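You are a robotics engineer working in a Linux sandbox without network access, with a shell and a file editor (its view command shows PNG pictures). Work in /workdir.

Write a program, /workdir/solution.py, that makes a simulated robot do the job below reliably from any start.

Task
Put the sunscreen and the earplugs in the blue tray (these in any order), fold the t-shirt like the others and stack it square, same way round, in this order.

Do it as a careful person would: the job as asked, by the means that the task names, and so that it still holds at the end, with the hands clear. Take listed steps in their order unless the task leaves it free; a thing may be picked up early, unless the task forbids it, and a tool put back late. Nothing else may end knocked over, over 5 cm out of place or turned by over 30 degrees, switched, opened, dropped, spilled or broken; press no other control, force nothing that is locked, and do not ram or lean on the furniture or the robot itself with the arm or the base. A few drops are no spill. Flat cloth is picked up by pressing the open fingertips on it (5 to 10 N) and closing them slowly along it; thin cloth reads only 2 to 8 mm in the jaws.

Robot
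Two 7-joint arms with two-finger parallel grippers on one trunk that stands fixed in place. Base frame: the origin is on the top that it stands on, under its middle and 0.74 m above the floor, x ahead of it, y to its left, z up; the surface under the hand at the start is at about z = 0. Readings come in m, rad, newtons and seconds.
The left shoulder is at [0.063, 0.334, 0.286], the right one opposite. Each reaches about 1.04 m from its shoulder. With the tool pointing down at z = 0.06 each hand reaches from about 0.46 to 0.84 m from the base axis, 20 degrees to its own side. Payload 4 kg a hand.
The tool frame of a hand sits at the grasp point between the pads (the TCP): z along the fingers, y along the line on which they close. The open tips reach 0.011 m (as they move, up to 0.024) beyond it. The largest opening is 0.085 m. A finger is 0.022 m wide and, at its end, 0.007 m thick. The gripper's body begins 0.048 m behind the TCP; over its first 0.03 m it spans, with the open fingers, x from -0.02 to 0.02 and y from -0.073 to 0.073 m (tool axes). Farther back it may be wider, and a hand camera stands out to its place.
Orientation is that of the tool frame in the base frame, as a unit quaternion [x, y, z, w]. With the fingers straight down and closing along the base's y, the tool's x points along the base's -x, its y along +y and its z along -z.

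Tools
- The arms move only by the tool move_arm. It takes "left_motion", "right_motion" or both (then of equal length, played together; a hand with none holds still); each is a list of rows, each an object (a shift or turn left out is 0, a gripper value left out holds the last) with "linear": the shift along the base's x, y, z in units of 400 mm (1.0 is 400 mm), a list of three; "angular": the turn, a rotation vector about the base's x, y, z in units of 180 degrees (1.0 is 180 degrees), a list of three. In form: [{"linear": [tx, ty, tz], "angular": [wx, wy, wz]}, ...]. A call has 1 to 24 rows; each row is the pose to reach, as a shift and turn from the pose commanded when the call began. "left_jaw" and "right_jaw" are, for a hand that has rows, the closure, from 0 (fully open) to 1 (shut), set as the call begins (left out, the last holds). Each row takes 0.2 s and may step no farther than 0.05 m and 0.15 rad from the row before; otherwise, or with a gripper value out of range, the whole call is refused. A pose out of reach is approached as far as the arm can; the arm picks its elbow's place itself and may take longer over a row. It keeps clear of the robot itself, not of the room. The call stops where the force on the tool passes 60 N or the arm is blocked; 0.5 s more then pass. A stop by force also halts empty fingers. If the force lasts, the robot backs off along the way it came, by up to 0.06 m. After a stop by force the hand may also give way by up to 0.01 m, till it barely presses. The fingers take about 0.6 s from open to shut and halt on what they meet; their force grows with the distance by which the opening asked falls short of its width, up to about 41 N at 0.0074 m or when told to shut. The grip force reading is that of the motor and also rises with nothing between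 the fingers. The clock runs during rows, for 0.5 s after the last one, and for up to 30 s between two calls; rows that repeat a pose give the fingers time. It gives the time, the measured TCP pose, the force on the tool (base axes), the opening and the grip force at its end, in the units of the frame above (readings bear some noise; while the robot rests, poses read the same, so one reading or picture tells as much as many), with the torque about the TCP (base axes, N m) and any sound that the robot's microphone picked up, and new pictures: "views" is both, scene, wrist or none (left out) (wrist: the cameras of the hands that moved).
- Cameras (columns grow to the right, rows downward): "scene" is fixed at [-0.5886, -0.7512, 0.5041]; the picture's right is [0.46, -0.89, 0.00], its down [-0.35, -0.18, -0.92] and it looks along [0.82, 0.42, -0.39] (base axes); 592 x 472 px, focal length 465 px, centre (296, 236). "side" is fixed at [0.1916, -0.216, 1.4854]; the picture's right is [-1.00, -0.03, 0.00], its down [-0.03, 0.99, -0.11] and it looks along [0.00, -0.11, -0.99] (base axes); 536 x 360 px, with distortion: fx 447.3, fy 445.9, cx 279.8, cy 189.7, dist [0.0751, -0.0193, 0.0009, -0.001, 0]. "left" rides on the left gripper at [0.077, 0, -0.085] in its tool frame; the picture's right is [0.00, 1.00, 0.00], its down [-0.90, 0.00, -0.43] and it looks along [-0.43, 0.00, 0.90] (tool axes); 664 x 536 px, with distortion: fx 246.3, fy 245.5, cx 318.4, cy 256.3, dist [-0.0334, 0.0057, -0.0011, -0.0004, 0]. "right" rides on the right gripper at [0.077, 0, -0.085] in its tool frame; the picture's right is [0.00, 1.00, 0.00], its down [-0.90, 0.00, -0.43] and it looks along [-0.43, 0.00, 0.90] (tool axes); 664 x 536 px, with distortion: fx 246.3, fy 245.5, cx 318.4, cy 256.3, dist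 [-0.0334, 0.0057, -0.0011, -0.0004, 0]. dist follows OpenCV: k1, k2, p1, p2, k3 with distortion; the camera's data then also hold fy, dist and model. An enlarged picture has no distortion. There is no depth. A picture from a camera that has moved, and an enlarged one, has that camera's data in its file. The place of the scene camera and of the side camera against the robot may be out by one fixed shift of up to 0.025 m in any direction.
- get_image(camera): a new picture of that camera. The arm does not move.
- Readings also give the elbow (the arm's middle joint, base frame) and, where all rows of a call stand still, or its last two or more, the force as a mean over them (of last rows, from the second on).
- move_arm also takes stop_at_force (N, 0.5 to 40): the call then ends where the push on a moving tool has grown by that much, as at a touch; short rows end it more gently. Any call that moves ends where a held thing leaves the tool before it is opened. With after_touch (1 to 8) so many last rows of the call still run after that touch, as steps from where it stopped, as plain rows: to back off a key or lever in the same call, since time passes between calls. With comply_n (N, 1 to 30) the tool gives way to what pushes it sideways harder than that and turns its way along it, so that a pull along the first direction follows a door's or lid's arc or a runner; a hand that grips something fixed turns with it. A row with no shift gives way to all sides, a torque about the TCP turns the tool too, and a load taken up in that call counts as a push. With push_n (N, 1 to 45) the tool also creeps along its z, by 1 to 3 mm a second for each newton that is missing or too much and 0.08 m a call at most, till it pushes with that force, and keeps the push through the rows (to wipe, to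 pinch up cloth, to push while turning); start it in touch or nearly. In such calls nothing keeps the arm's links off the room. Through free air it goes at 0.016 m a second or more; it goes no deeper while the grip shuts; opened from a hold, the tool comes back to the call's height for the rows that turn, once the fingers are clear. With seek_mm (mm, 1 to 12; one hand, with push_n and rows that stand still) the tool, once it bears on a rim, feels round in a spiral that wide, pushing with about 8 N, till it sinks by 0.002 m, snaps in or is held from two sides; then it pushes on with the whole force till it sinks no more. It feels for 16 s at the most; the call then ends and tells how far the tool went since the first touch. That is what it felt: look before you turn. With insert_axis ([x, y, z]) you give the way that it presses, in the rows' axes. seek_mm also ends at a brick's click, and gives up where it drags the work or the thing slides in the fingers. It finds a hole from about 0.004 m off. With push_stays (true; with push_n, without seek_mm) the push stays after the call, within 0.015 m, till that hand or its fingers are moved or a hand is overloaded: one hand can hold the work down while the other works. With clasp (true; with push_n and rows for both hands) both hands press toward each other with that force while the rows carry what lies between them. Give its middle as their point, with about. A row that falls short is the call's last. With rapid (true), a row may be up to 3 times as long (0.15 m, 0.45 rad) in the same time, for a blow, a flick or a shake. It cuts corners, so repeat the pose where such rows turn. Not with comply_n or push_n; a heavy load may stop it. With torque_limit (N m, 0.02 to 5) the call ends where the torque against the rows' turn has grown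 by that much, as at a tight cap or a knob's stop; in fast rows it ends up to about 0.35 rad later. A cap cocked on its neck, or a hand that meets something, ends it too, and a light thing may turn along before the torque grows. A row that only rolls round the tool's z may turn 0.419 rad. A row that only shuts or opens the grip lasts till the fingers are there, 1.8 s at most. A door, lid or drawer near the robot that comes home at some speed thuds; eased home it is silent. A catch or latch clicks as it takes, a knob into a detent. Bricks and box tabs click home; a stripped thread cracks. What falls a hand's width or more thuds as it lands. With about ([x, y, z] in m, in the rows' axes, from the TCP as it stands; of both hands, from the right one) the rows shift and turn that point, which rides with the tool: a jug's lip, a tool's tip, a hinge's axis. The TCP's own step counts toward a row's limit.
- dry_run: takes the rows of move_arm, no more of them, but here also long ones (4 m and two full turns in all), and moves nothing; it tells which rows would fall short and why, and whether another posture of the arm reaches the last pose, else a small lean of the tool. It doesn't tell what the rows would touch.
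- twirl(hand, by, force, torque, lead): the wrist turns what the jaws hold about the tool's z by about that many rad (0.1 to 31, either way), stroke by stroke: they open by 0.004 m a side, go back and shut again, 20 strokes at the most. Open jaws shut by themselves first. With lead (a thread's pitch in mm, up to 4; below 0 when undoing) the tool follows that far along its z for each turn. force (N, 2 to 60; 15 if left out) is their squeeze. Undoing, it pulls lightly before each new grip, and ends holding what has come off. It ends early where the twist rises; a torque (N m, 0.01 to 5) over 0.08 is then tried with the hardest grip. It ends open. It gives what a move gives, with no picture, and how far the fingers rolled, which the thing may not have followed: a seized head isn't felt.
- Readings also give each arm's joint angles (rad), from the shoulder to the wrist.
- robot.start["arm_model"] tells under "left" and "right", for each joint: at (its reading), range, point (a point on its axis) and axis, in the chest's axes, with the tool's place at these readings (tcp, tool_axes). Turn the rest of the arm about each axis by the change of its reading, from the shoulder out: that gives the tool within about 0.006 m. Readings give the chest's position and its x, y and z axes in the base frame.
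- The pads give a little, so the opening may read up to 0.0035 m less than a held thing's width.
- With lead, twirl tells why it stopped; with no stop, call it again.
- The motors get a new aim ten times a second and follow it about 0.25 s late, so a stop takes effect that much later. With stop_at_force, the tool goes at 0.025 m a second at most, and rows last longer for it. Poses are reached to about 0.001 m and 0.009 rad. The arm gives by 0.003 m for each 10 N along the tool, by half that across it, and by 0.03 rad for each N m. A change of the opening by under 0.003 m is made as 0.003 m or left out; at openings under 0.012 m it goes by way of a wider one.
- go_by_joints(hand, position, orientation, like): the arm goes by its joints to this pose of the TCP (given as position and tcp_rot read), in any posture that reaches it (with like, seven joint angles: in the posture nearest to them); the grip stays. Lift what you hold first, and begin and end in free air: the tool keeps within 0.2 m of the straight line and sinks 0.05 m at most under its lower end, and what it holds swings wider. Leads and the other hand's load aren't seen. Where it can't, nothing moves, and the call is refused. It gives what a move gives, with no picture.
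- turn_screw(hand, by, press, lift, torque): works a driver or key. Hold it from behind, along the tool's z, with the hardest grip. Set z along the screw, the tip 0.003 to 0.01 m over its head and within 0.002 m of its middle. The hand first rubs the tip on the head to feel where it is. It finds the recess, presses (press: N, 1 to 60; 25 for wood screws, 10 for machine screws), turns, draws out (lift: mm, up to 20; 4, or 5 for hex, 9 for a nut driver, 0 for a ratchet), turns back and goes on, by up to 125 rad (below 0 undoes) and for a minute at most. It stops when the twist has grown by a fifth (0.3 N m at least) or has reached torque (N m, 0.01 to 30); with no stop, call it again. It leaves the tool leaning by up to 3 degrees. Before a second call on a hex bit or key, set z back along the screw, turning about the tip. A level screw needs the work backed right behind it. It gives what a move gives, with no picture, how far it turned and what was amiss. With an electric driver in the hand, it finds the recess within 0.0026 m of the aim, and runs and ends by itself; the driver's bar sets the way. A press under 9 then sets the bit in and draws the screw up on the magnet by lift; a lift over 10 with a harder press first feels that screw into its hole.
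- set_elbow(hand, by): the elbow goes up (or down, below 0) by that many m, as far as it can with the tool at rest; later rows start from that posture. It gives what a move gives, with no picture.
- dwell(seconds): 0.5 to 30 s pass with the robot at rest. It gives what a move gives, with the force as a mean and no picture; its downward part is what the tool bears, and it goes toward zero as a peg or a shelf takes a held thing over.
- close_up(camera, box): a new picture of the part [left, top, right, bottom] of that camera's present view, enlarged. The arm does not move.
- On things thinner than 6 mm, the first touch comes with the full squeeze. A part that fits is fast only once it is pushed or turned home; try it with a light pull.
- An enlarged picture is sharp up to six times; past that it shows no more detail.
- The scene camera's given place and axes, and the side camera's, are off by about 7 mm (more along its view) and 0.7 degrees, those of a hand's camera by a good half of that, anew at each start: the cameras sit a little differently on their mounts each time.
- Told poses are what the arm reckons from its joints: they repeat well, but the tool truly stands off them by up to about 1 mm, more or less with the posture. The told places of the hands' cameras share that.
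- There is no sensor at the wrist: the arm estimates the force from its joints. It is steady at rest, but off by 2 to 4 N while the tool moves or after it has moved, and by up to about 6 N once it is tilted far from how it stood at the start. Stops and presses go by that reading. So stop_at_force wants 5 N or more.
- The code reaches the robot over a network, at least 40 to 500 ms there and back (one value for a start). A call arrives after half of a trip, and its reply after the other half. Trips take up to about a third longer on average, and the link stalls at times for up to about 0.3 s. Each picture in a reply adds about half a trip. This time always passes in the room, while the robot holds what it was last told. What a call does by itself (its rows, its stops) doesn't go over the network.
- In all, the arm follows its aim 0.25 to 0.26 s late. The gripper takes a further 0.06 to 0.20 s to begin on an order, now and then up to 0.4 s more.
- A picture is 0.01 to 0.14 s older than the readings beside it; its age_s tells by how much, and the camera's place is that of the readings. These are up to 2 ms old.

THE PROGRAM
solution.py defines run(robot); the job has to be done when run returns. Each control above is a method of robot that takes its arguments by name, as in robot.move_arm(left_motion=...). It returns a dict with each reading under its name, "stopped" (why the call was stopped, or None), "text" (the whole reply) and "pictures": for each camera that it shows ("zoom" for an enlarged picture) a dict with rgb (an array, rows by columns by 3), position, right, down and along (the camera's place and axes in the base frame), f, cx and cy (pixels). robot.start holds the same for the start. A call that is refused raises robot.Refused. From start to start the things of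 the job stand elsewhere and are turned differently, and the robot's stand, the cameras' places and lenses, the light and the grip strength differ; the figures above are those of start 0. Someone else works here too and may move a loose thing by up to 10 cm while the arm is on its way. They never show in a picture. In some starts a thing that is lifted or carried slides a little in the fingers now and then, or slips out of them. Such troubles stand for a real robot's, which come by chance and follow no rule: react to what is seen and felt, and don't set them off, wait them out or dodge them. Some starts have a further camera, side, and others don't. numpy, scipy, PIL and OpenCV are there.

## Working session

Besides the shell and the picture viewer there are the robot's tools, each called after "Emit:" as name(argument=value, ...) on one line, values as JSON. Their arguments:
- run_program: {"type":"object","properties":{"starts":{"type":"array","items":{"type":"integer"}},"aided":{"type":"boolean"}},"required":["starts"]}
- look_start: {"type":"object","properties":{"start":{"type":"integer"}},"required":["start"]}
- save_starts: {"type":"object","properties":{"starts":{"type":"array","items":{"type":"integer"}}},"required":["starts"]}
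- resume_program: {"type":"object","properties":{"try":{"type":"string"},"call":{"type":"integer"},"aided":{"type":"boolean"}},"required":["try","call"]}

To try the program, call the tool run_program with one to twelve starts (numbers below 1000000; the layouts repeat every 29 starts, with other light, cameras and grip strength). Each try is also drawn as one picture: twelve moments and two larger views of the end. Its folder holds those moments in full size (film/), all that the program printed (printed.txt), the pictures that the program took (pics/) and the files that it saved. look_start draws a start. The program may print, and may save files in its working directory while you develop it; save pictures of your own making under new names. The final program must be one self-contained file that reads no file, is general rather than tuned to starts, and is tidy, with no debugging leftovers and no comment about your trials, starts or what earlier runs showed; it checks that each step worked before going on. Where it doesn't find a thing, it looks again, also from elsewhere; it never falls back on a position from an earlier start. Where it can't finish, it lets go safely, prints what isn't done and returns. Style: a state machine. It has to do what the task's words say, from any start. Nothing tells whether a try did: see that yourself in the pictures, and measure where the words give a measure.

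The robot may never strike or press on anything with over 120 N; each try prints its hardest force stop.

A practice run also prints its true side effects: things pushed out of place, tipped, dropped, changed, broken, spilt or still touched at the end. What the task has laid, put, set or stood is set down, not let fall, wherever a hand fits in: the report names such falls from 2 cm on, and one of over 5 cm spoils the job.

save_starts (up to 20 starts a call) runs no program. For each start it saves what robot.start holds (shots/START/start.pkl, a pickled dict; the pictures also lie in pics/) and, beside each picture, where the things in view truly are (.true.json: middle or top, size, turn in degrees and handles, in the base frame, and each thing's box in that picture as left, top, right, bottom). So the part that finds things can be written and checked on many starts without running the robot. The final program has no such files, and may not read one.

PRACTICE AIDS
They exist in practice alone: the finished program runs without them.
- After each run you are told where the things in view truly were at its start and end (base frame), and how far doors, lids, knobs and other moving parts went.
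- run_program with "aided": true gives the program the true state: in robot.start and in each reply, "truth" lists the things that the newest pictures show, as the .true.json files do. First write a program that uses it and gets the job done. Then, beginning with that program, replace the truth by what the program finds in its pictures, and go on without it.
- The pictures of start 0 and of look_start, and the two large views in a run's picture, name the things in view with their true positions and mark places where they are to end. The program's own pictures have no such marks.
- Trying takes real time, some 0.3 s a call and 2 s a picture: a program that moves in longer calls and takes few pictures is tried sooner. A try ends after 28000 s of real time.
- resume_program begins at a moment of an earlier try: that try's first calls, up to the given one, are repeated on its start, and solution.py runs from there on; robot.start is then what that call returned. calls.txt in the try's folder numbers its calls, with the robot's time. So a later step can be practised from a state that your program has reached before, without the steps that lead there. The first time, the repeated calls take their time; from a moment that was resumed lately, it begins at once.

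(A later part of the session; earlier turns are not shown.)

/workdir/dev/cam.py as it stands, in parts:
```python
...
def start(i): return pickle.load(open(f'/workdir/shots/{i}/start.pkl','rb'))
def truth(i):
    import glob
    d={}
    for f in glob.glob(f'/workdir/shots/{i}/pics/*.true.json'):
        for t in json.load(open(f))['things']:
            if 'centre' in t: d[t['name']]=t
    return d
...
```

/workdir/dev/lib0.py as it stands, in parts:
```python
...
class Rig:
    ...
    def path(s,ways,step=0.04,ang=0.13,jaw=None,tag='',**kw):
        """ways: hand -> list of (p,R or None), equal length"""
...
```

View /workdir/dev/o.png

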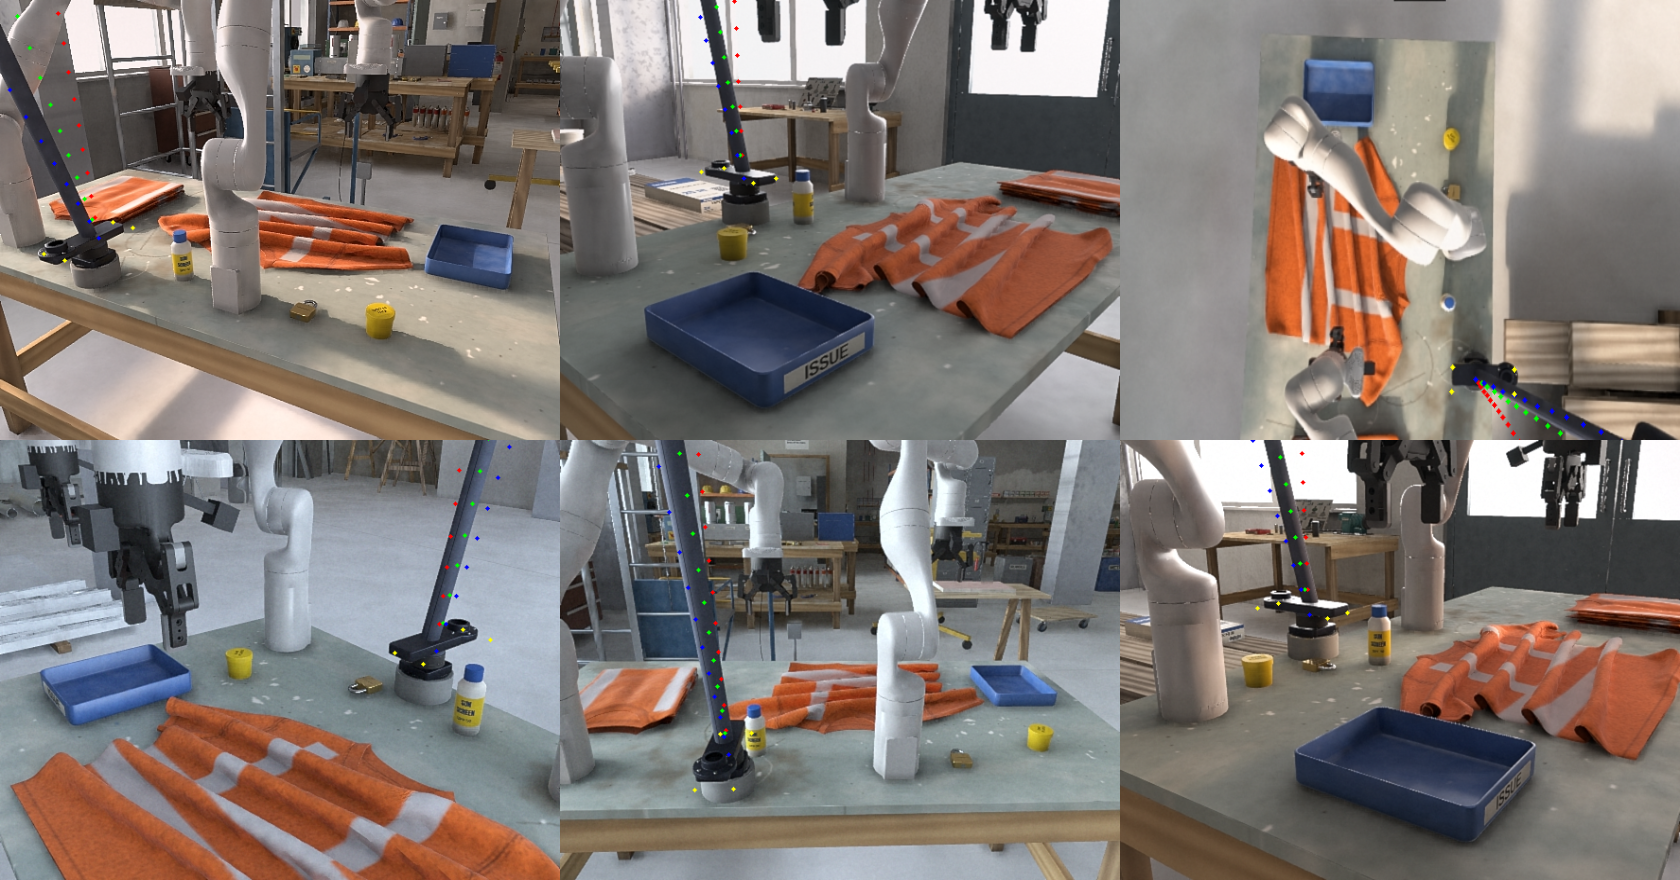

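```bash
mkdir -p /workdir/dev/src; cd /workdir/dev; rm -f lock_*; cat > src/a_base.py <<'E'
"""Stow the sunscreen and the earplugs in the tray, fold the t-shirt and stack it on its pile."""
import itertools
from dataclasses import dataclass

import cv2
import numpy as np
from scipy.optimize import least_squares
from scipy.spatial.transform import Rotation as Rot

HANDS = ('left', 'right')
SIDE = {'left': 1, 'right': -1}
OTHER = {'left': 'right', 'right': 'left'}
X, Y, Z = np.eye(3)


class Trouble(Exception):
    """A step did not work out."""


# ---------------------------------------------------------------- geometry

def vec(*values):
    return np.array(values, float)


def norm(v):
    return float(np.linalg.norm(v))


def unit(v):
    return v / max(norm(v), 1e-9)


def heading(degrees):
    """Level unit vector at this azimuth."""
    a = np.radians(degrees)
    return vec(np.cos(a), np.sin(a), 0)


def azimuth(v):
    return float(np.degrees(np.arctan2(v[1], v[0])))


def wrap(degrees):
    return (degrees + 180) % 360 - 180


def level(p, z=0.0):
    return vec(p[0], p[1], z)


def about_z(degrees):
    return Rot.from_euler('z', degrees, degrees=True)


def down(yaw, lean=(0, 0, 0)):
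    """Fingers down, camera at azimuth yaw + 180; lean is a level vector (degrees) that the tips point to."""
    return Rot.from_rotvec(np.cross(lean, Z), degrees=True) * about_z(yaw) * Rot.from_quat([0, 1, 0, 0])


def clearance(balls, capsules):
    """Least gap between balls (x, y, z, radius) and capsules (end, end, radius)."""
    a, b, radius = (np.array(part, float) for part in zip(*capsules))
    offset, axis = balls[:, None, :3] - a, b - a
    t = np.clip((offset * axis).sum(2) / np.maximum((axis * axis).sum(1), 1e-9), 0, 1)
    return float((np.linalg.norm(offset - t[..., None] * axis, axis=2) - radius - balls[:, 3:]).min())


# ---------------------------------------------------------------- the robot's build

SHOULDER = {hand: vec(0.06, 0.33 * SIDE[hand], 0.286) for hand in HANDS}
UPPER_ARM, FOREARM, WRIST = 0.4208, 0.3143, 0.3095
JOINT_LIMITS = vec(3.054, 2.199, 3.054, 2.53, 3.054, 2.042, 3.054)
FULL_OPENING = 0.0853
TRUNK = [(vec(0, 0, 0), vec(0, 0, 0.04), 0.055), (vec(-0.09, 0, 0.088), vec(0.05, 0, 0.088), 0.036),
         (vec(0, 0, 0.09), vec(-0.24, 0.03, 1.05), 0.03)]
COLUMNS = [(level(s), s, 0.05) for s in SHOULDER.values()] + [(s, s, 0.075) for s in SHOULDER.values()]


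def hand_balls(position, rot, opening=FULL_OPENING):
    """The gripper, its camera and the last link, as balls."""
    balls = [(0.086, 0, -0.103, 0.032)] + [(0, 0, -z, 0.043) for z in np.linspace(0.10, WRIST, 6)]
    for s in (1, -1):
        y = s * (opening / 2 + 0.001)
        balls += [(0, y, 0.006, 0.011), (0, y + s * 0.003, -0.015, 0.014), (0, y + s * 0.012, -0.045, 0.02),
                  (0, s * 0.03 + y / 2, -0.08, 0.024), (0.055, s * 0.025, -0.155, 0.025)]
    balls = np.array(balls)
    return np.c_[rot.apply(balls[:, :3]) + position, balls[:, 3]]


def zyz(matrix):
    return vec(np.arctan2(matrix[1, 2], matrix[0, 2]), np.arccos(np.clip(matrix[2, 2], -1, 1)),
               np.arctan2(matrix[2, 1], -matrix[2, 0]))


def posture(hand, position, rot, swivel=0.0, flip=False):
    """Joint angles and arm balls for a pose, the elbow swung outward by swivel; None if out of reach."""
    shoulder, wrist = SHOULDER[hand], position - WRIST * rot.apply(Z)
    span = norm(wrist - shoulder)
    if not 0.255 < span < 0.715:
        return None
    along = (wrist - shoulder) / span
    up = Rot.from_rotvec(-SIDE[hand] * swivel * along, degrees=True).apply(unit(Z - along * along[2]))
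    foot = (span ** 2 + UPPER_ARM ** 2 - FOREARM ** 2) / (2 * span)
    elbow = shoulder + foot * along + np.sqrt(UPPER_ARM ** 2 - foot ** 2) * up
    upper, fore = unit(elbow - shoulder), unit(wrist - elbow)
    hinge = unit(np.cross(upper, fore))
    first = zyz(np.c_[np.cross(hinge, upper), hinge, upper])
    last = zyz(np.c_[np.cross(hinge, fore), hinge, fore].T @ (rot * about_z(180)).as_matrix())
    if abs(first[2]) > np.pi / 2:
        first = first * (1, -1, 1) + (np.pi, 0, np.pi)
    if flip:
        last = last * (1, -1, 1) + (np.pi, 0, np.pi)
    s = SIDE[hand]
    joints = np.r_[first, np.arccos(upper @ fore), last] * (-s, 1, s, 1, s, 1, s)
    links = np.r_[np.linspace(shoulder, elbow, 7)[3:], np.linspace(elbow, wrist, 6)[1:]]
    return (joints + np.pi) % (2 * np.pi) - np.pi, np.c_[links, np.full(len(links), 0.05)]


def reach(hand, position, yaw, lean=(0, 0, 0)):
    """The pose asked for, leaning further only as far as the arm's length demands."""
    position, rot = np.asarray(position, float), down(yaw, lean)
    fingers, offset = rot.apply(Z), position - SHOULDER[hand]
    distance, span = norm(offset), norm(offset - WRIST * fingers)
    wanted = np.clip(span, 0.29, 0.70)
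    if wanted != span:
        cosine = (distance ** 2 + WRIST ** 2 - wanted ** 2) / (2 * distance * WRIST)
        turn = np.arccos(np.clip(fingers @ offset / distance, -1, 1)) - np.arccos(np.clip(cosine, -1, 1))
        rot = Rot.from_rotvec(unit(np.cross(fingers, offset)) * turn) * rot
    return position, rot


# ---------------------------------------------------------------- moving

class Rig:
    """The two arms. A stage is a dict: hand -> (position, rotation)."""

    def __init__(self, robot):
        self.robot, self.aim = robot, {}
        self.take(robot.start, HANDS)

    def take(self, reply, hands=()):
        """Keep a reply; the hands named aim anew at where they stand."""
        self.reply = reply
        for hand in hands:
            self.aim[hand] = self.pose(hand)
        trace(self)  #D

    def pose(self, hand):
        return vec(*self.reply[hand + '_position']), Rot.from_quat(self.reply[hand + '_tcp_rot'])

    def opening(self, hand):
        return self.reply[hand + '_opening']

    def links(self, hand):
        """The arm as it stands, as capsules."""
        position, rot = self.pose(hand)
        chain = [SHOULDER[hand], vec(*self.reply[hand + '_elbow']), position - WRIST * rot.apply(Z), position]
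        return [(a, b, r) for a, b, r in zip(chain, chain[1:], (0.055, 0.05, 0.09))]

    def motions(self, stages):
        return {hand + '_motion': [{'linear': ((s[hand][0] - self.aim[hand][0]) / 0.4).tolist(),
                                    'angular': ((s[hand][1] * self.aim[hand][1].inv()).as_rotvec() / np.pi).tolist()}
                                   for s in stages] for hand in stages[0]}

    def split(self, stages, step, turn):
        """Rows of at most this step and turn that pass through the stages."""
        rows, last = [], self.aim
        for stage in stages:
            legs = {h: (stage[h][0] - last[h][0], (stage[h][1] * last[h][1].inv()).as_rotvec()) for h in stage}
            count = max(1, *(int(np.ceil(max(norm(d) / step, norm(w) / turn) - 1e-3)) for d, w in legs.values()))
            rows += [{h: (last[h][0] + d * k, Rot.from_rotvec(w * k) * last[h][1]) for h, (d, w) in legs.items()}
                     for k in np.arange(1, count + 1) / count]
            last = stage
        return rows

    def play(self, rows, opening=None, **options):
        """One call; true if it ran to its end."""
        jaws = {hand + '_jaw': float(np.clip(1 - width / FULL_OPENING, 0, 1)) for hand, width in (opening or {}).items()}
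        self.take(self.robot.move_arm(**self.motions(rows), **jaws, **options))
        done = not self.reply['stopped'] and 'out of reach' not in self.reply['text']
        for hand, pose in rows[-1].items():
            astray = norm(self.pose(hand)[0] - pose[0]) > 0.012
            self.aim[hand] = pose if done and not astray and 'push_n' not in options else self.pose(hand)
        return done

    def move(self, *stages, step=0.048, turn=0.145, opening=None, **options):
        """Go through the stages on straight lines; true if the last one was reached."""
        while True:
            rows = self.split(stages, step, turn)
            count = len(rows) if len(rows) <= 24 else min(24, (len(rows) + 1) // 2)
            if not self.play(rows[:count], opening, **options):
                return False
            if count == len(rows):
                return True
            stages, opening = rows[count:], None

    def go(self, *stages, **options):
        if not self.move(*stages, **options):
            raise Trouble('a move ended early: %s' % (self.reply['stopped'] or 'out of reach'))

    def stay(self, hands, rows=1, **options):
        return self.play([{hand: self.aim[hand] for hand in hands}] * rows, **options)

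    def shifted(self, hands, by):
        return {hand: (self.aim[hand][0] + by, self.aim[hand][1]) for hand in hands}

    def can_reach(self, *stages):
        try:
            text = self.robot.dry_run(**self.motions(stages))['text']
        except self.robot.Refused:
            return False
        note('dry', text[:300])  #D
        return 'every row is in reach' in text

    def swing(self, hand, pose, joints=None):
        """Go by the joints, into a known posture; true if the arm got there."""
        if joints is None:
            joints = posture(hand, *pose)[0]
        try:
            reply = self.robot.go_by_joints(hand=hand, position=pose[0].tolist(),
                                            orientation=pose[1].as_quat().tolist(), like=joints.tolist())
        except self.robot.Refused as why:  #D
            note('refused', why); return False  #D
        except self.robot.Refused:
            return False
        self.take(reply, [hand])
        note('like', np.round(joints, 2), 'got', reply[hand + '_joint angles'])  #D
        return not reply['stopped'] and norm(self.pose(hand)[0] - pose[0]) < 0.01

    def picture(self, hand):
        reply = self.robot.get_image(camera=hand)
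        saw(reply)  #D
        return reply['pictures'][hand]
E
cat > src/c_plan.py <<'E'


# ---------------------------------------------------------------- planning a grasp and a place

HOVER = 0.21


@dataclass
class Item:
    """A cylinder on the table or in the tray; axis is None while it stands."""
    name: str
    centre: np.ndarray
    radius: float
    length: float
    axis: np.ndarray = None

    def capsule(self):
        half = (Z if self.axis is None else self.axis) * (self.length / 2 - self.radius / 2)
        return self.centre - half, self.centre + half, self.radius + 0.003

    def grip_point(self):
        if self.axis is None:
            return self.centre + Z * max(self.length / 2 - 0.038, 0.009)
        return self.centre + Z * 0.008


@dataclass
class Box:
    """A level box on the table; yaw is the azimuth of its length."""
    centre: np.ndarray
    yaw: float
    length: float
    width: float
    top: float

    def point(self, along, across, z=0.0):
        return level(self.centre, z) + heading(self.yaw) * along + heading(self.yaw + 90) * across

    def local(self, point):
        offset = level(point) - level(self.centre)
        return vec(offset @ heading(self.yaw), offset @ heading(self.yaw + 90))

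    def room(self, point):
        """How far inside the outline the point lies."""
        return float((vec(self.length, self.width) / 2 - np.abs(self.local(point))).min())

    def rim(self):
        corners = [self.point(a * self.length / 2, b * self.width / 2, self.top - 0.003)
                   for a, b in ((1, 1), (1, -1), (-1, -1), (-1, 1))]
        return [(a, b, 0.005) for a, b in zip(corners, corners[1:] + corners[:1])]


def approach(point, rot):
    """The poses that lead to a grip or a release: hovering, just short of it, and there."""
    short = point - 0.085 * rot.apply(Z)
    return [(level(short, max(short[2], HOVER)), rot), (short, rot), (point, rot)]


def hand_room(poses, obstacles, opening):
    balls = np.concatenate([hand_balls(p, rot, opening) for p, rot in poses])
    return min(clearance(balls, obstacles), (balls[:, 2] - balls[:, 3]).min() + 0.012)


def clear_posture(hand, poses, obstacles):
    """Joint angles for the first pose, in a posture that suits all the poses; None if there is none."""
    for flip, swivel in itertools.product((False, True), (0, 20, -20, 40, -40, 60, -60)):
        postures = [posture(hand, p, rot, swivel, flip) for p, rot in poses]
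        if any(p is None for p in postures):
            return None
        joints = np.array([p[0] for p in postures])
        if ((np.abs(joints) < JOINT_LIMITS - (0.2, 0.2, 0.2, 0.03, 0.25, 0.12, 0.25)).all()
                and np.ptp(joints[:, 4], axis=0) < 1.5
                and clearance(np.concatenate([p[1] for p in postures]), obstacles) > 0.02):
            return joints[0]
    return None


def grasps(hand, item, obstacles):
    """Ways for this hand to take the item with level jaws, best first: (cost, poses, joints)."""
    towards = range(0, 360, 15) if item.axis is None else (azimuth(item.axis), azimuth(-item.axis))
    found = []
    for lean, toward, turn in itertools.product((0, 15, 30, 42, 54), towards, (180, 0)):
        if lean == 0 and turn == 0:
            continue
        poses = approach(item.grip_point(), down(toward + turn, lean * heading(toward)))
        room = hand_room(poses, obstacles, FULL_OPENING)
        joints = clear_posture(hand, poses, obstacles) if room > 0.008 else None
        if joints is not None:
            strain = 4 * abs(joints[2]) + 4 * abs(joints[4]) + 3 * abs(joints[6])
            found.append((0.5 * lean + strain + 1200 * max(0.035 - room, 0), poses, joints))
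    return sorted(found, key=lambda way: way[0])


def places(hand, item, grip, tray, wish, obstacles):
    """Ways to set the item down in the tray as it lay, best first: (cost, turn, poses, joints)."""
    point, rot = grip
    height = point[2] - item.centre[2] + (item.length / 2 if item.axis is None else item.radius) + 0.004
    swing = azimuth(tray.centre - SHOULDER[hand]) - azimuth(point - WRIST * rot.apply(Z) - SHOULDER[hand])
    found = []
    for along, across, turn in itertools.product((-0.055, -0.03, 0.03, 0.055), (-0.025, 0, 0.025), range(-165, 166, 15)):
        spot = tray.point(along, across, height)
        a, b, radius = item.capsule()
        ends = about_z(turn).apply([a - point, (a + b) / 2 - point, b - point]) + spot
        if (min(tray.room(end) for end in ends) < radius + 0.014
                or clearance(np.c_[ends, [radius] * 3], obstacles) < 0.015):
            continue
        poses = [(level(spot, HOVER), about_z(turn) * rot)] + approach(spot, about_z(turn) * rot)[1:]
        room = hand_room(poses, obstacles + tray.rim(), 2 * item.radius + 0.018)
        joints = clear_posture(hand, poses, obstacles) if room > 0.006 else None
        if joints is not None:
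            strain = 0.1 * abs(turn - wrap(swing)) + 4 * abs(joints[4]) + 3 * abs(joints[6])
            found.append((300 * norm(level(spot - wish)) + strain + 1500 * max(0.022 - room, 0), turn, poses, joints))
    return sorted(found, key=lambda way: way[0])
E
cat > dbg.py <<'E'
import time, os, numpy as np, pickle
class S: f=None; t0=time.time(); n=0; truth={}; tag=''
def note(*a):
    if S.f is None: S.f=open('log.txt','w')
    print('     ',*[str(x).replace('\n',' / ') if not isinstance(x,np.ndarray) else np.round(x,4).tolist() for x in a],file=S.f,flush=True)
def saw(r):
    S.n+=1
    t=r.get('truth')
    if isinstance(t,dict): t=t.get('things',t)
    for x in t or []:
        if 'centre' in x:
            k=x['name']
            S.truth[k]=x
def trace(g):
    r=g.reply; saw(r)
    if S.f is None: S.f=open('log.txt','w')
    print(f"[{S.n-1} t={r['t']:.1f} w={time.time()-S.t0:.0f}]",*(f"| {h[0]} {np.round(r[h+'_position'],3).tolist()} F{np.round(r[h+'_contact_force'],1).tolist()} o{r[h+'_opening']*1000:.1f} g{r[h+'_gripper_force']:.0f}" for h in ('left','right')), r['stopped'] or '',*[l for l in r['text'].split('\n') if not l.startswith(('t:','left_','right_','chest','left joints','right joints','pictures','truth'))],flush=True,file=S.f)
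def variant(name):
    for i in range(100):
        try: os.close(os.open(f'/workdir/dev/lock_{name}_{i}',os.O_CREAT|os.O_EXCL)); print('variant',i,'wall',time.strftime('%H:%M:%S')); return i
        except FileExistsError: pass
E
cat > build.py <<'E'
import sys,re
# usage: build.py dev|final out parts...
mode,out=sys.argv[1:3]; t=''.join(open(f'/workdir/dev/src/{p}.py').read() for p in sys.argv[3:])
if mode=='final': t=''.join(l for l in t.splitlines(True) if not l.rstrip().endswith('#D'))
else: t=t.replace('import itertools\n',"import itertools\nimport sys; sys.path.insert(0,'/workdir/dev')\nfrom dbg import *\n",1)
open(out,'w').write(t)
E
python build.py dev m.py a_base c_plan; python - <<'E'
import sys; sys.path.insert(0,'/workdir/dev')
from m import *; import lib0, cam, time
s=cam.start(1)
rng=np.random.default_rng(0)
for h in HANDS:
    A=lib0.Arm(s,h)
    for k in range(4):
        p=vec(0.3,0,0.2)+rng.normal(size=3)*0.1; R=down(rng.uniform(100,260),rng.normal(size=3)*[15,15,0])
        r=posture(h,p,R,30*(k%2),k>1)
        if r: a,b,pts=A.fk(r[0]); print(h,np.round(r[0],2),np.round(a-p,3),np.round((Rot.from_matrix(b)*R.inv()).magnitude(),3),np.round(pts[3],2),np.round(r[1][3,:3],2))
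print(down(180,20*heading(0)).apply(Z), lib0.down(180,20,0).apply(Z))
for i in range(29):
    T=cam.truth(i); ty=T['orange t-shirt']['neck'][1]; 
    tray=Box(vec(*T['blue tray']['centre']) if 'blue tray' in T else vec(0.44,-0.73,0),0,0.22,0.17,0.04)
    sun=Item('s',vec(*T['sunscreen']['centre']),0.021,0.112); ear=Item('e',vec(*T['earplugs']['centre']),0.0255,0.046)
    t0=time.time(); out=[]
    for it,oth,wish in ((sun,ear,tray.point(-0.055,-0.02)),(ear,Item('s',tray.point(-0.055,-0.02,0.06),0.021,0.112),tray.point(0.055,0))):
      for h in HANDS:
        obs=TRUNK+COLUMNS+[oth.capsule()]
        G=grasps(h,it,obs); txt='-'
        for c,poses,q in G[:12]:
            P=places(h,it,poses[-1],tray,wish,obs)
            if P:
                z=poses[0][1].apply(Z); txt=f'{h[0]} c{c:.0f}+{P[0][0]:.0f} lean{np.degrees(np.arccos(-z[2])):.0f} to{azimuth(z):.0f} cam{azimuth(poses[0][1].apply(X)):.0f} turn{P[0][1]}'; break
        out.append(f'{len(G)} {txt}')
    print(i,sun.centre[:2],ear.centre[:2],' | '.join(out),f'{time.time()-t0:.1f}s')
E
```

```text
left [ 0.9   0.43  0.    1.46 -0.05  1.41  0.46] [-0.001 -0.001 -0.   ] 0.0 [0.17 0.19 0.67] [0.17 0.19 0.67]
left [ 0.09  0.82 -0.75  2.02  0.21  0.09 -1.64] [-0.006  0.003  0.006] 0.0 [0.36 0.31 0.58] [0.37 0.3  0.57]
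left [ 1.4   0.61  0.    1.6  -2.98 -1.19  1.54] [-0. -0. -0.] 0.0 [0.11 0.09 0.63] [0.1  0.09 0.63]
left [ 0.25  0.64 -0.85  1.43 -2.73 -1.11  1.71] [-0.006  0.005  0.005] 0.0 [0.3  0.28 0.63] [0.3  0.27 0.62]
right [ 0.98  0.47  0.    2.06 -0.22  0.53 -1.1 ] [-0.001  0.001 -0.   ] 0.0 [ 0.17 -0.18  0.66] [ 0.17 -0.17  0.66]
right [ 0.49  0.59 -0.98  1.92  0.92  1.38 -0.67] [-0.006 -0.008  0.005] 0.0 [ 0.27 -0.23  0.64] [ 0.27 -0.22  0.64]
right [ 0.78  0.33 -0.    1.97  2.72 -0.23 -2.45] [-0.001  0.    -0.001] 0.0 [ 0.16 -0.24  0.68] [ 0.16 -0.23  0.68]
right [ 0.63  0.95 -0.65  1.37 -2.3  -1.34  2.7 ] [-0.002 -0.004  0.006] 0.0 [ 0.34 -0.13  0.53] [ 0.34 -0.13  0.53]
[ 0.34202014  0.         -0.93969262] [ 0.34202014  0.         -0.93969262]
0 [ 0.085 -0.174] [ 0.081 -0.612] 100 - | 47 r c16+10 lean30 to-120 cam60 turn-165 | 0 - | 134 r c10+5 lean0 to0 cam-90 turn75 2.0s
1 [0.103 0.07 ] [ 0.172 -0.163] 40 l c13+18 lean15 to-150 cam30 turn45 | 58 r c1+3 leannan to0 cam60 turn-75 | 119 - | 74 r c17+0 lean15 to-120 cam60 turn-60 2.1s
2 [ 0.059 -0.099] [ 0.181 -0.278] 56 l c22+27 lean30 to135 cam-45 turn135 | 9 r c29+10 lean15 to-75 cam-75 turn-105 | 49 l c27+33 lean30 to-90 cam-90 turn30 | 52 r c24+2 lean30 to-150 cam30 turn-30 2.1s
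3 [0.163 0.118] [0.014 0.165] 115 - | 129 r c0+2 lean0 to0 cam75 turn-75 | 24 l c26+36 lean30 to15 cam-165 turn-120 | 75 r c12+3 lean0 to0 cam135 turn-120 2.3s
4 [0.103 0.094] [ 0.151 -0.189] 61 l c12+20 lean15 to-165 cam15 turn60 | 83 r c0+2 lean0 to0 cam90 turn-90 | 101 - | 50 r c24+0 lean30 to-120 cam60 turn-60 2.4s
5 [0.047 0.128] [ 0.224 -0.259] 41 l c16+24 lean15 to135 cam-45 turn120 | 101 r c2+4 lean0 to0 cam135 turn-90 | 88 - | 59 r c17+0 lean15 to-150 cam30 turn-30 1.8s
6 [0.088 0.222] [ 0.112 -0.066] 30 l c15+30 lean30 to105 cam-75 turn165 | 42 r c15+8 lean15 to135 cam-45 turn-90 | 51 - | 37 r c21+8 lean15 to165 cam-15 turn0 1.4s
7 [ 0.125 -0.085] [ 0.07  -0.534] 112 - | 90 r c1+3 lean0 to0 cam90 turn-120 | 0 - | 85 r c17+5 lean15 to90 cam-90 turn75 1.9s
8 [ 0.04  -0.235] [ 0.057 -0.75 ] 19 - | 10 r c19+3 lean30 to-90 cam90 turn-135 | 0 - | 154 r c10+5 lean0 to0 cam-90 turn75 1.9s
9 [ 0.12  -0.036] [ 0.13  -0.666] 57 - | 53 r c6+7 lean0 to0 cam-30 turn-120 | 0 - | 154 r c10+4 lean0 to0 cam-75 turn60 1.8s
10 [0.027 0.188] [ 0.173 -0.218] 34 l c17+18 lean30 to135 cam-45 turn105 | 73 r c15+9 lean15 to135 cam-45 turn-90 | 90 - | 51 r c24+0 lean30 to-135 cam45 turn-45 1.8s
11 [ 0.17  -0.387] [ 0.107 -0.592] 14 - | 60 r c15+10 lean30 to150 cam-30 turn30 | 0 - | 128 r c10+4 lean0 to0 cam-75 turn60 1.9s
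12 [0.144 0.023] [ 0.044 -0.189] 88 l c10+22 lean15 to165 cam-15 turn90 | 91 r c2+4 leannan to0 cam30 turn-75 | 67 - | 28 r c25+2 lean30 to-120 cam60 turn-60 2.2s
13 [0.097 0.027] [ 0.071 -0.159] 21 l c26+17 lean15 to-150 cam30 turn45 | 25 r c19+5 leannan to0 cam30 turn-75 | 94 - | 34 r c25+1 lean30 to-120 cam60 turn-60 1.6s
14 [0.022 0.198] [ 0.014 -0.175] 34 l c17+20 lean30 to15 cam-165 turn-30 | 67 r c16+9 lean15 to120 cam-60 turn-90 | 80 - | 27 r c25+2 lean30 to-30 cam150 turn-150 1.7s
15 [0.043 0.127] [ 0.048 -0.188] 40 l c18+24 lean15 to135 cam-45 turn120 | 100 r c1+4 lean0 to0 cam120 turn-90 | 69 - | 28 r c25+2 lean30 to-120 cam60 turn-60 1.9s
16 [ 0.126 -0.22 ] [ 0.128 -0.658] 65 - | 53 r c15+10 lean30 to-120 cam60 turn-60 | 0 - | 153 r c10+4 lean0 to0 cam-75 turn60 1.9s
17 [ 0.064 -0.125] [ 0.107 -0.612] 117 - | 52 r c15+3 lean15 to-120 cam60 turn-120 | 0 - | 133 r c10+4 lean0 to0 cam-75 turn60 2.1s
18 [0.153 0.155] [0.081 0.061] 78 l c8+27 lean15 to120 cam-60 turn135 | 124 r c0+2 lean0 to0 cam75 turn-75 | 11 l c33+32 lean42 to-150 cam30 turn60 | 23 r c23+2 lean15 to-120 cam60 turn-75 1.1s
19 [0.114 0.041] [-0.006 -0.23 ] 40 l c20+22 lean30 to-150 cam30 turn60 | 50 r c3+4 leannan to0 cam30 turn-90 | 35 l c35+33 lean30 to-105 cam-105 turn45 | 20 r c24+2 lean30 to-45 cam135 turn-135 2.2s
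20 [0.04  0.106] [ 0.01  -0.218] 7 l c42+24 lean15 to135 cam-45 turn120 | 52 r c1+2 lean0 to0 cam90 turn-90 | 42 l c30+14 lean30 to-120 cam-120 turn15 | 22 r c25+2 lean30 to-30 cam150 turn-150 1.5s
21 [0.046 0.141] [ 0.191 -0.084] 41 l c10+24 lean15 to135 cam-45 turn120 | 99 r c2+4 lean0 to0 cam135 turn-90 | 128 - | 110 r c10+0 leannan to0 cam60 turn-60 2.0s
22 [0.168 0.048] [ 0.092 -0.216] 124 - | 133 r c0+2 lean0 to0 cam75 turn-75 | 47 l c30+20 lean30 to-150 cam30 turn45 | 31 r c24+0 lean30 to-105 cam75 turn-75 2.5s
23 [0.008 0.213] [ 0.233 -0.234] 34 l c16+21 lean30 to30 cam-150 turn-45 | 56 r c17+7 lean15 to30 cam-150 turn-105 | 104 - | 68 r c17+0 lean15 to-150 cam30 turn-30 1.7s
24 [0.132 0.031] [ 0.065 -0.187] 72 l c11+21 lean15 to180 cam-0 turn75 | 74 r c3+4 leannan to0 cam30 turn-75 | 72 - | 33 r c25+1 lean30 to-120 cam60 turn-60 2.0s
25 [ 0.072 -0.633] [ 0.072 -0.723] 0 - | 156 r c0+2 lean0 to0 cam-90 turn30 | 0 - | 154 r c10+6 lean0 to0 cam-90 turn75 1.0s
26 [ 0.118 -0.224] [ 0.074 -0.638] 59 - | 48 r c15+4 lean30 to-120 cam60 turn-90 | 0 - | 142 r c10+4 lean0 to0 cam-90 turn75 1.8s
27 [0.138 0.008] [ 0.127 -0.202] 77 l c11+22 lean15 to165 cam-15 turn90 | 81 r c3+5 lean0 to0 cam15 turn-75 | 78 - | 46 r c24+0 lean30 to-120 cam60 turn-60 1.9s
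28 [0.161 0.175] [ 0.108 -0.205] 79 l c8+27 lean15 to120 cam-60 turn135 | 119 r c0+2 lean0 to0 cam75 turn-75 | 59 l c29+23 lean30 to180 cam-0 turn75 | 39 r c24+0 lean30 to-105 cam75 turn-75 1.6s<stdin>:24: RuntimeWarning: invalid value encountered in arccos
```

```bash
cd /workdir/dev; cat >> src/c_plan.py <<'E'


def carries(hand, item, grip, place, turn, obstacles):
    """Low paths round the shoulder from the grip to just above the place, the item staying as it lay."""
    (start, rot), end, base = grip, place[0], level(SHOULDER[hand])
    a, b, radius = item.capsule()
    first, last = level(start) - base, level(end) - base
    for lift, bulge in itertools.product((0.075, 0.14), (0.0, 0.08, 0.16)):
        poses = [(start + Z * lift * k, rot) for k in (0.5, 1)]
        for k in np.linspace(0, 1, 9)[1:]:
            distance = norm(first) + (norm(last) - norm(first)) * k + bulge * np.sin(np.pi * k)
            direction = heading(azimuth(first) + wrap(azimuth(last) - azimuth(first)) * k)
            poses.append((base + distance * direction + Z * (start[2] + lift), about_z(turn * k) * rot))
        load = np.concatenate([np.c_[(r * rot.inv()).apply([a - start, b - start]) + p, [radius] * 2] for p, r in poses[1:]])
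        if (clearance(load, obstacles) > 0.008 and hand_room(poses, obstacles, 2 * item.radius) > 0.008
                and all(posture(hand, *pose) for pose in poses)):
            yield [{hand: pose} for pose in poses]
E
cat > src/t_items.py <<'E'


SURVEY = [((0.45, 0.55, 0.42, 180), (0.45, -0.58, 0.42, 180)),
          ((0.45, 0.18, 0.42, 180), (0.45, -0.20, 0.42, 180)),
          ((0.27, 0.15, 0.32, 125), (0.27, -0.15, 0.32, 235)),
          ((0.36, 0.40, 0.38, 230), (0.27, -0.58, 0.34, 150))]
PARK = {'left': (vec(0.40, 0.66, 0.35), down(200)), 'right': (vec(0.25, -0.78, 0.35), down(130))}
def titem(name):
    t=S.truth[name]
    return Item(name,vec(*t['centre']),*((0.021,0.112) if name=='sunscreen' else (0.0255,0.046)))
def run(robot):
    g=Rig(robot)
    stages=[{h:reach(h,s[:3],s[3]) for h,s in zip(HANDS,pair)} for pair in SURVEY]
    todo=list(HANDS)
    for h in HANDS*2:
        if h in todo and g.swing(h,stages[0][h]): todo.remove(h)
    for s in stages:
        note('survey',g.move(s,views='wrist'))
    note({k:v['centre'] for k,v in S.truth.items()})
    g.move({'left':PARK['left']})
    hand='right'
    for name,other,wish in (('sunscreen','earplugs',(-0.055,-0.02)),('earplugs','sunscreen',(0.055,0))):
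      for attempt in range(3):
        item=titem(name); tray=Box(vec(*S.truth['blue tray']['centre']),S.truth['blue tray']['yaw']-90,0.22,0.17,0.04)
        obs=TRUNK+COLUMNS+[titem(other).capsule()]+g.links(OTHER[hand])
        plan=None
        for c,poses,q in grasps(hand,item,obs)[:6]:
            P=places(hand,item,poses[-1],tray,tray.point(*wish),obs)
            if not P: continue
            note('grasp',c,poses[0][1].apply(Z),poses[0][1].apply(X))
            if not g.swing(hand,poses[0],q): continue
            if not g.can_reach(*[{hand:p} for p in poses[1:]]): continue
            for c2,turn,pp,_ in P[:30:3]:
                for path in itertools.islice(carries(hand,item,poses[-1],pp[-1],turn,obs),2):
                    if g.can_reach(*[{hand:p} for p in poses[1:]],*path,{hand:pp[-1]},{hand:pp[1]}): plan=(poses,path,pp); break
                if plan: break
            if plan: break
        if not plan: print('NO PLAN',name); break
        note('place',turn,pp[-1][0])
        g.picture(hand)
        g.go({hand:poses[1]},views='wrist')
        if norm(titem(name).centre-item.centre)>0.008:
            print('moved',name,item.centre,titem(name).centre); g.go({hand:poses[0]}); continue
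        ok=g.move({hand:poses[2]},stop_at_force=12)
        g.stay([hand],opening={hand:0})
        o1=g.opening(hand)
        ok2=g.move(*path,step=0.04,views='wrist')
        o2=g.opening(hand)
        if o2<0.02: print('lost',name,o1,o2); g.move({hand:(level(g.aim[hand][0],0.3),g.aim[hand][1])},opening={hand:1},views='both'); break
        g.move({hand:(pp[-1][0]+Z*0.022,pp[-1][1])},step=0.025)
        g.move({hand:(pp[-1][0]-Z*0.008,pp[-1][1])},stop_at_force=6)
        dz=g.pose(hand)[0][2]-pp[-1][0][2]
        g.stay([hand],opening={hand:o2+0.018})
        g.move({hand:pp[1]},{hand:(level(pp[1][0],0.25),pp[1][1])},step=0.03)
        g.swing(hand,reach(hand,level(tray.centre,0.3)+X*0.0,180))
        g.stay([hand],opening={hand:1},views='wrist')
        print(name,ok,ok2,round(o1,4),round(o2,4),round(dz,4),titem(name).centre,S.truth[name]['tilt'])
        break
E
python build.py dev ../solution.py a_base c_plan t_items
```

```text
(no output)
```

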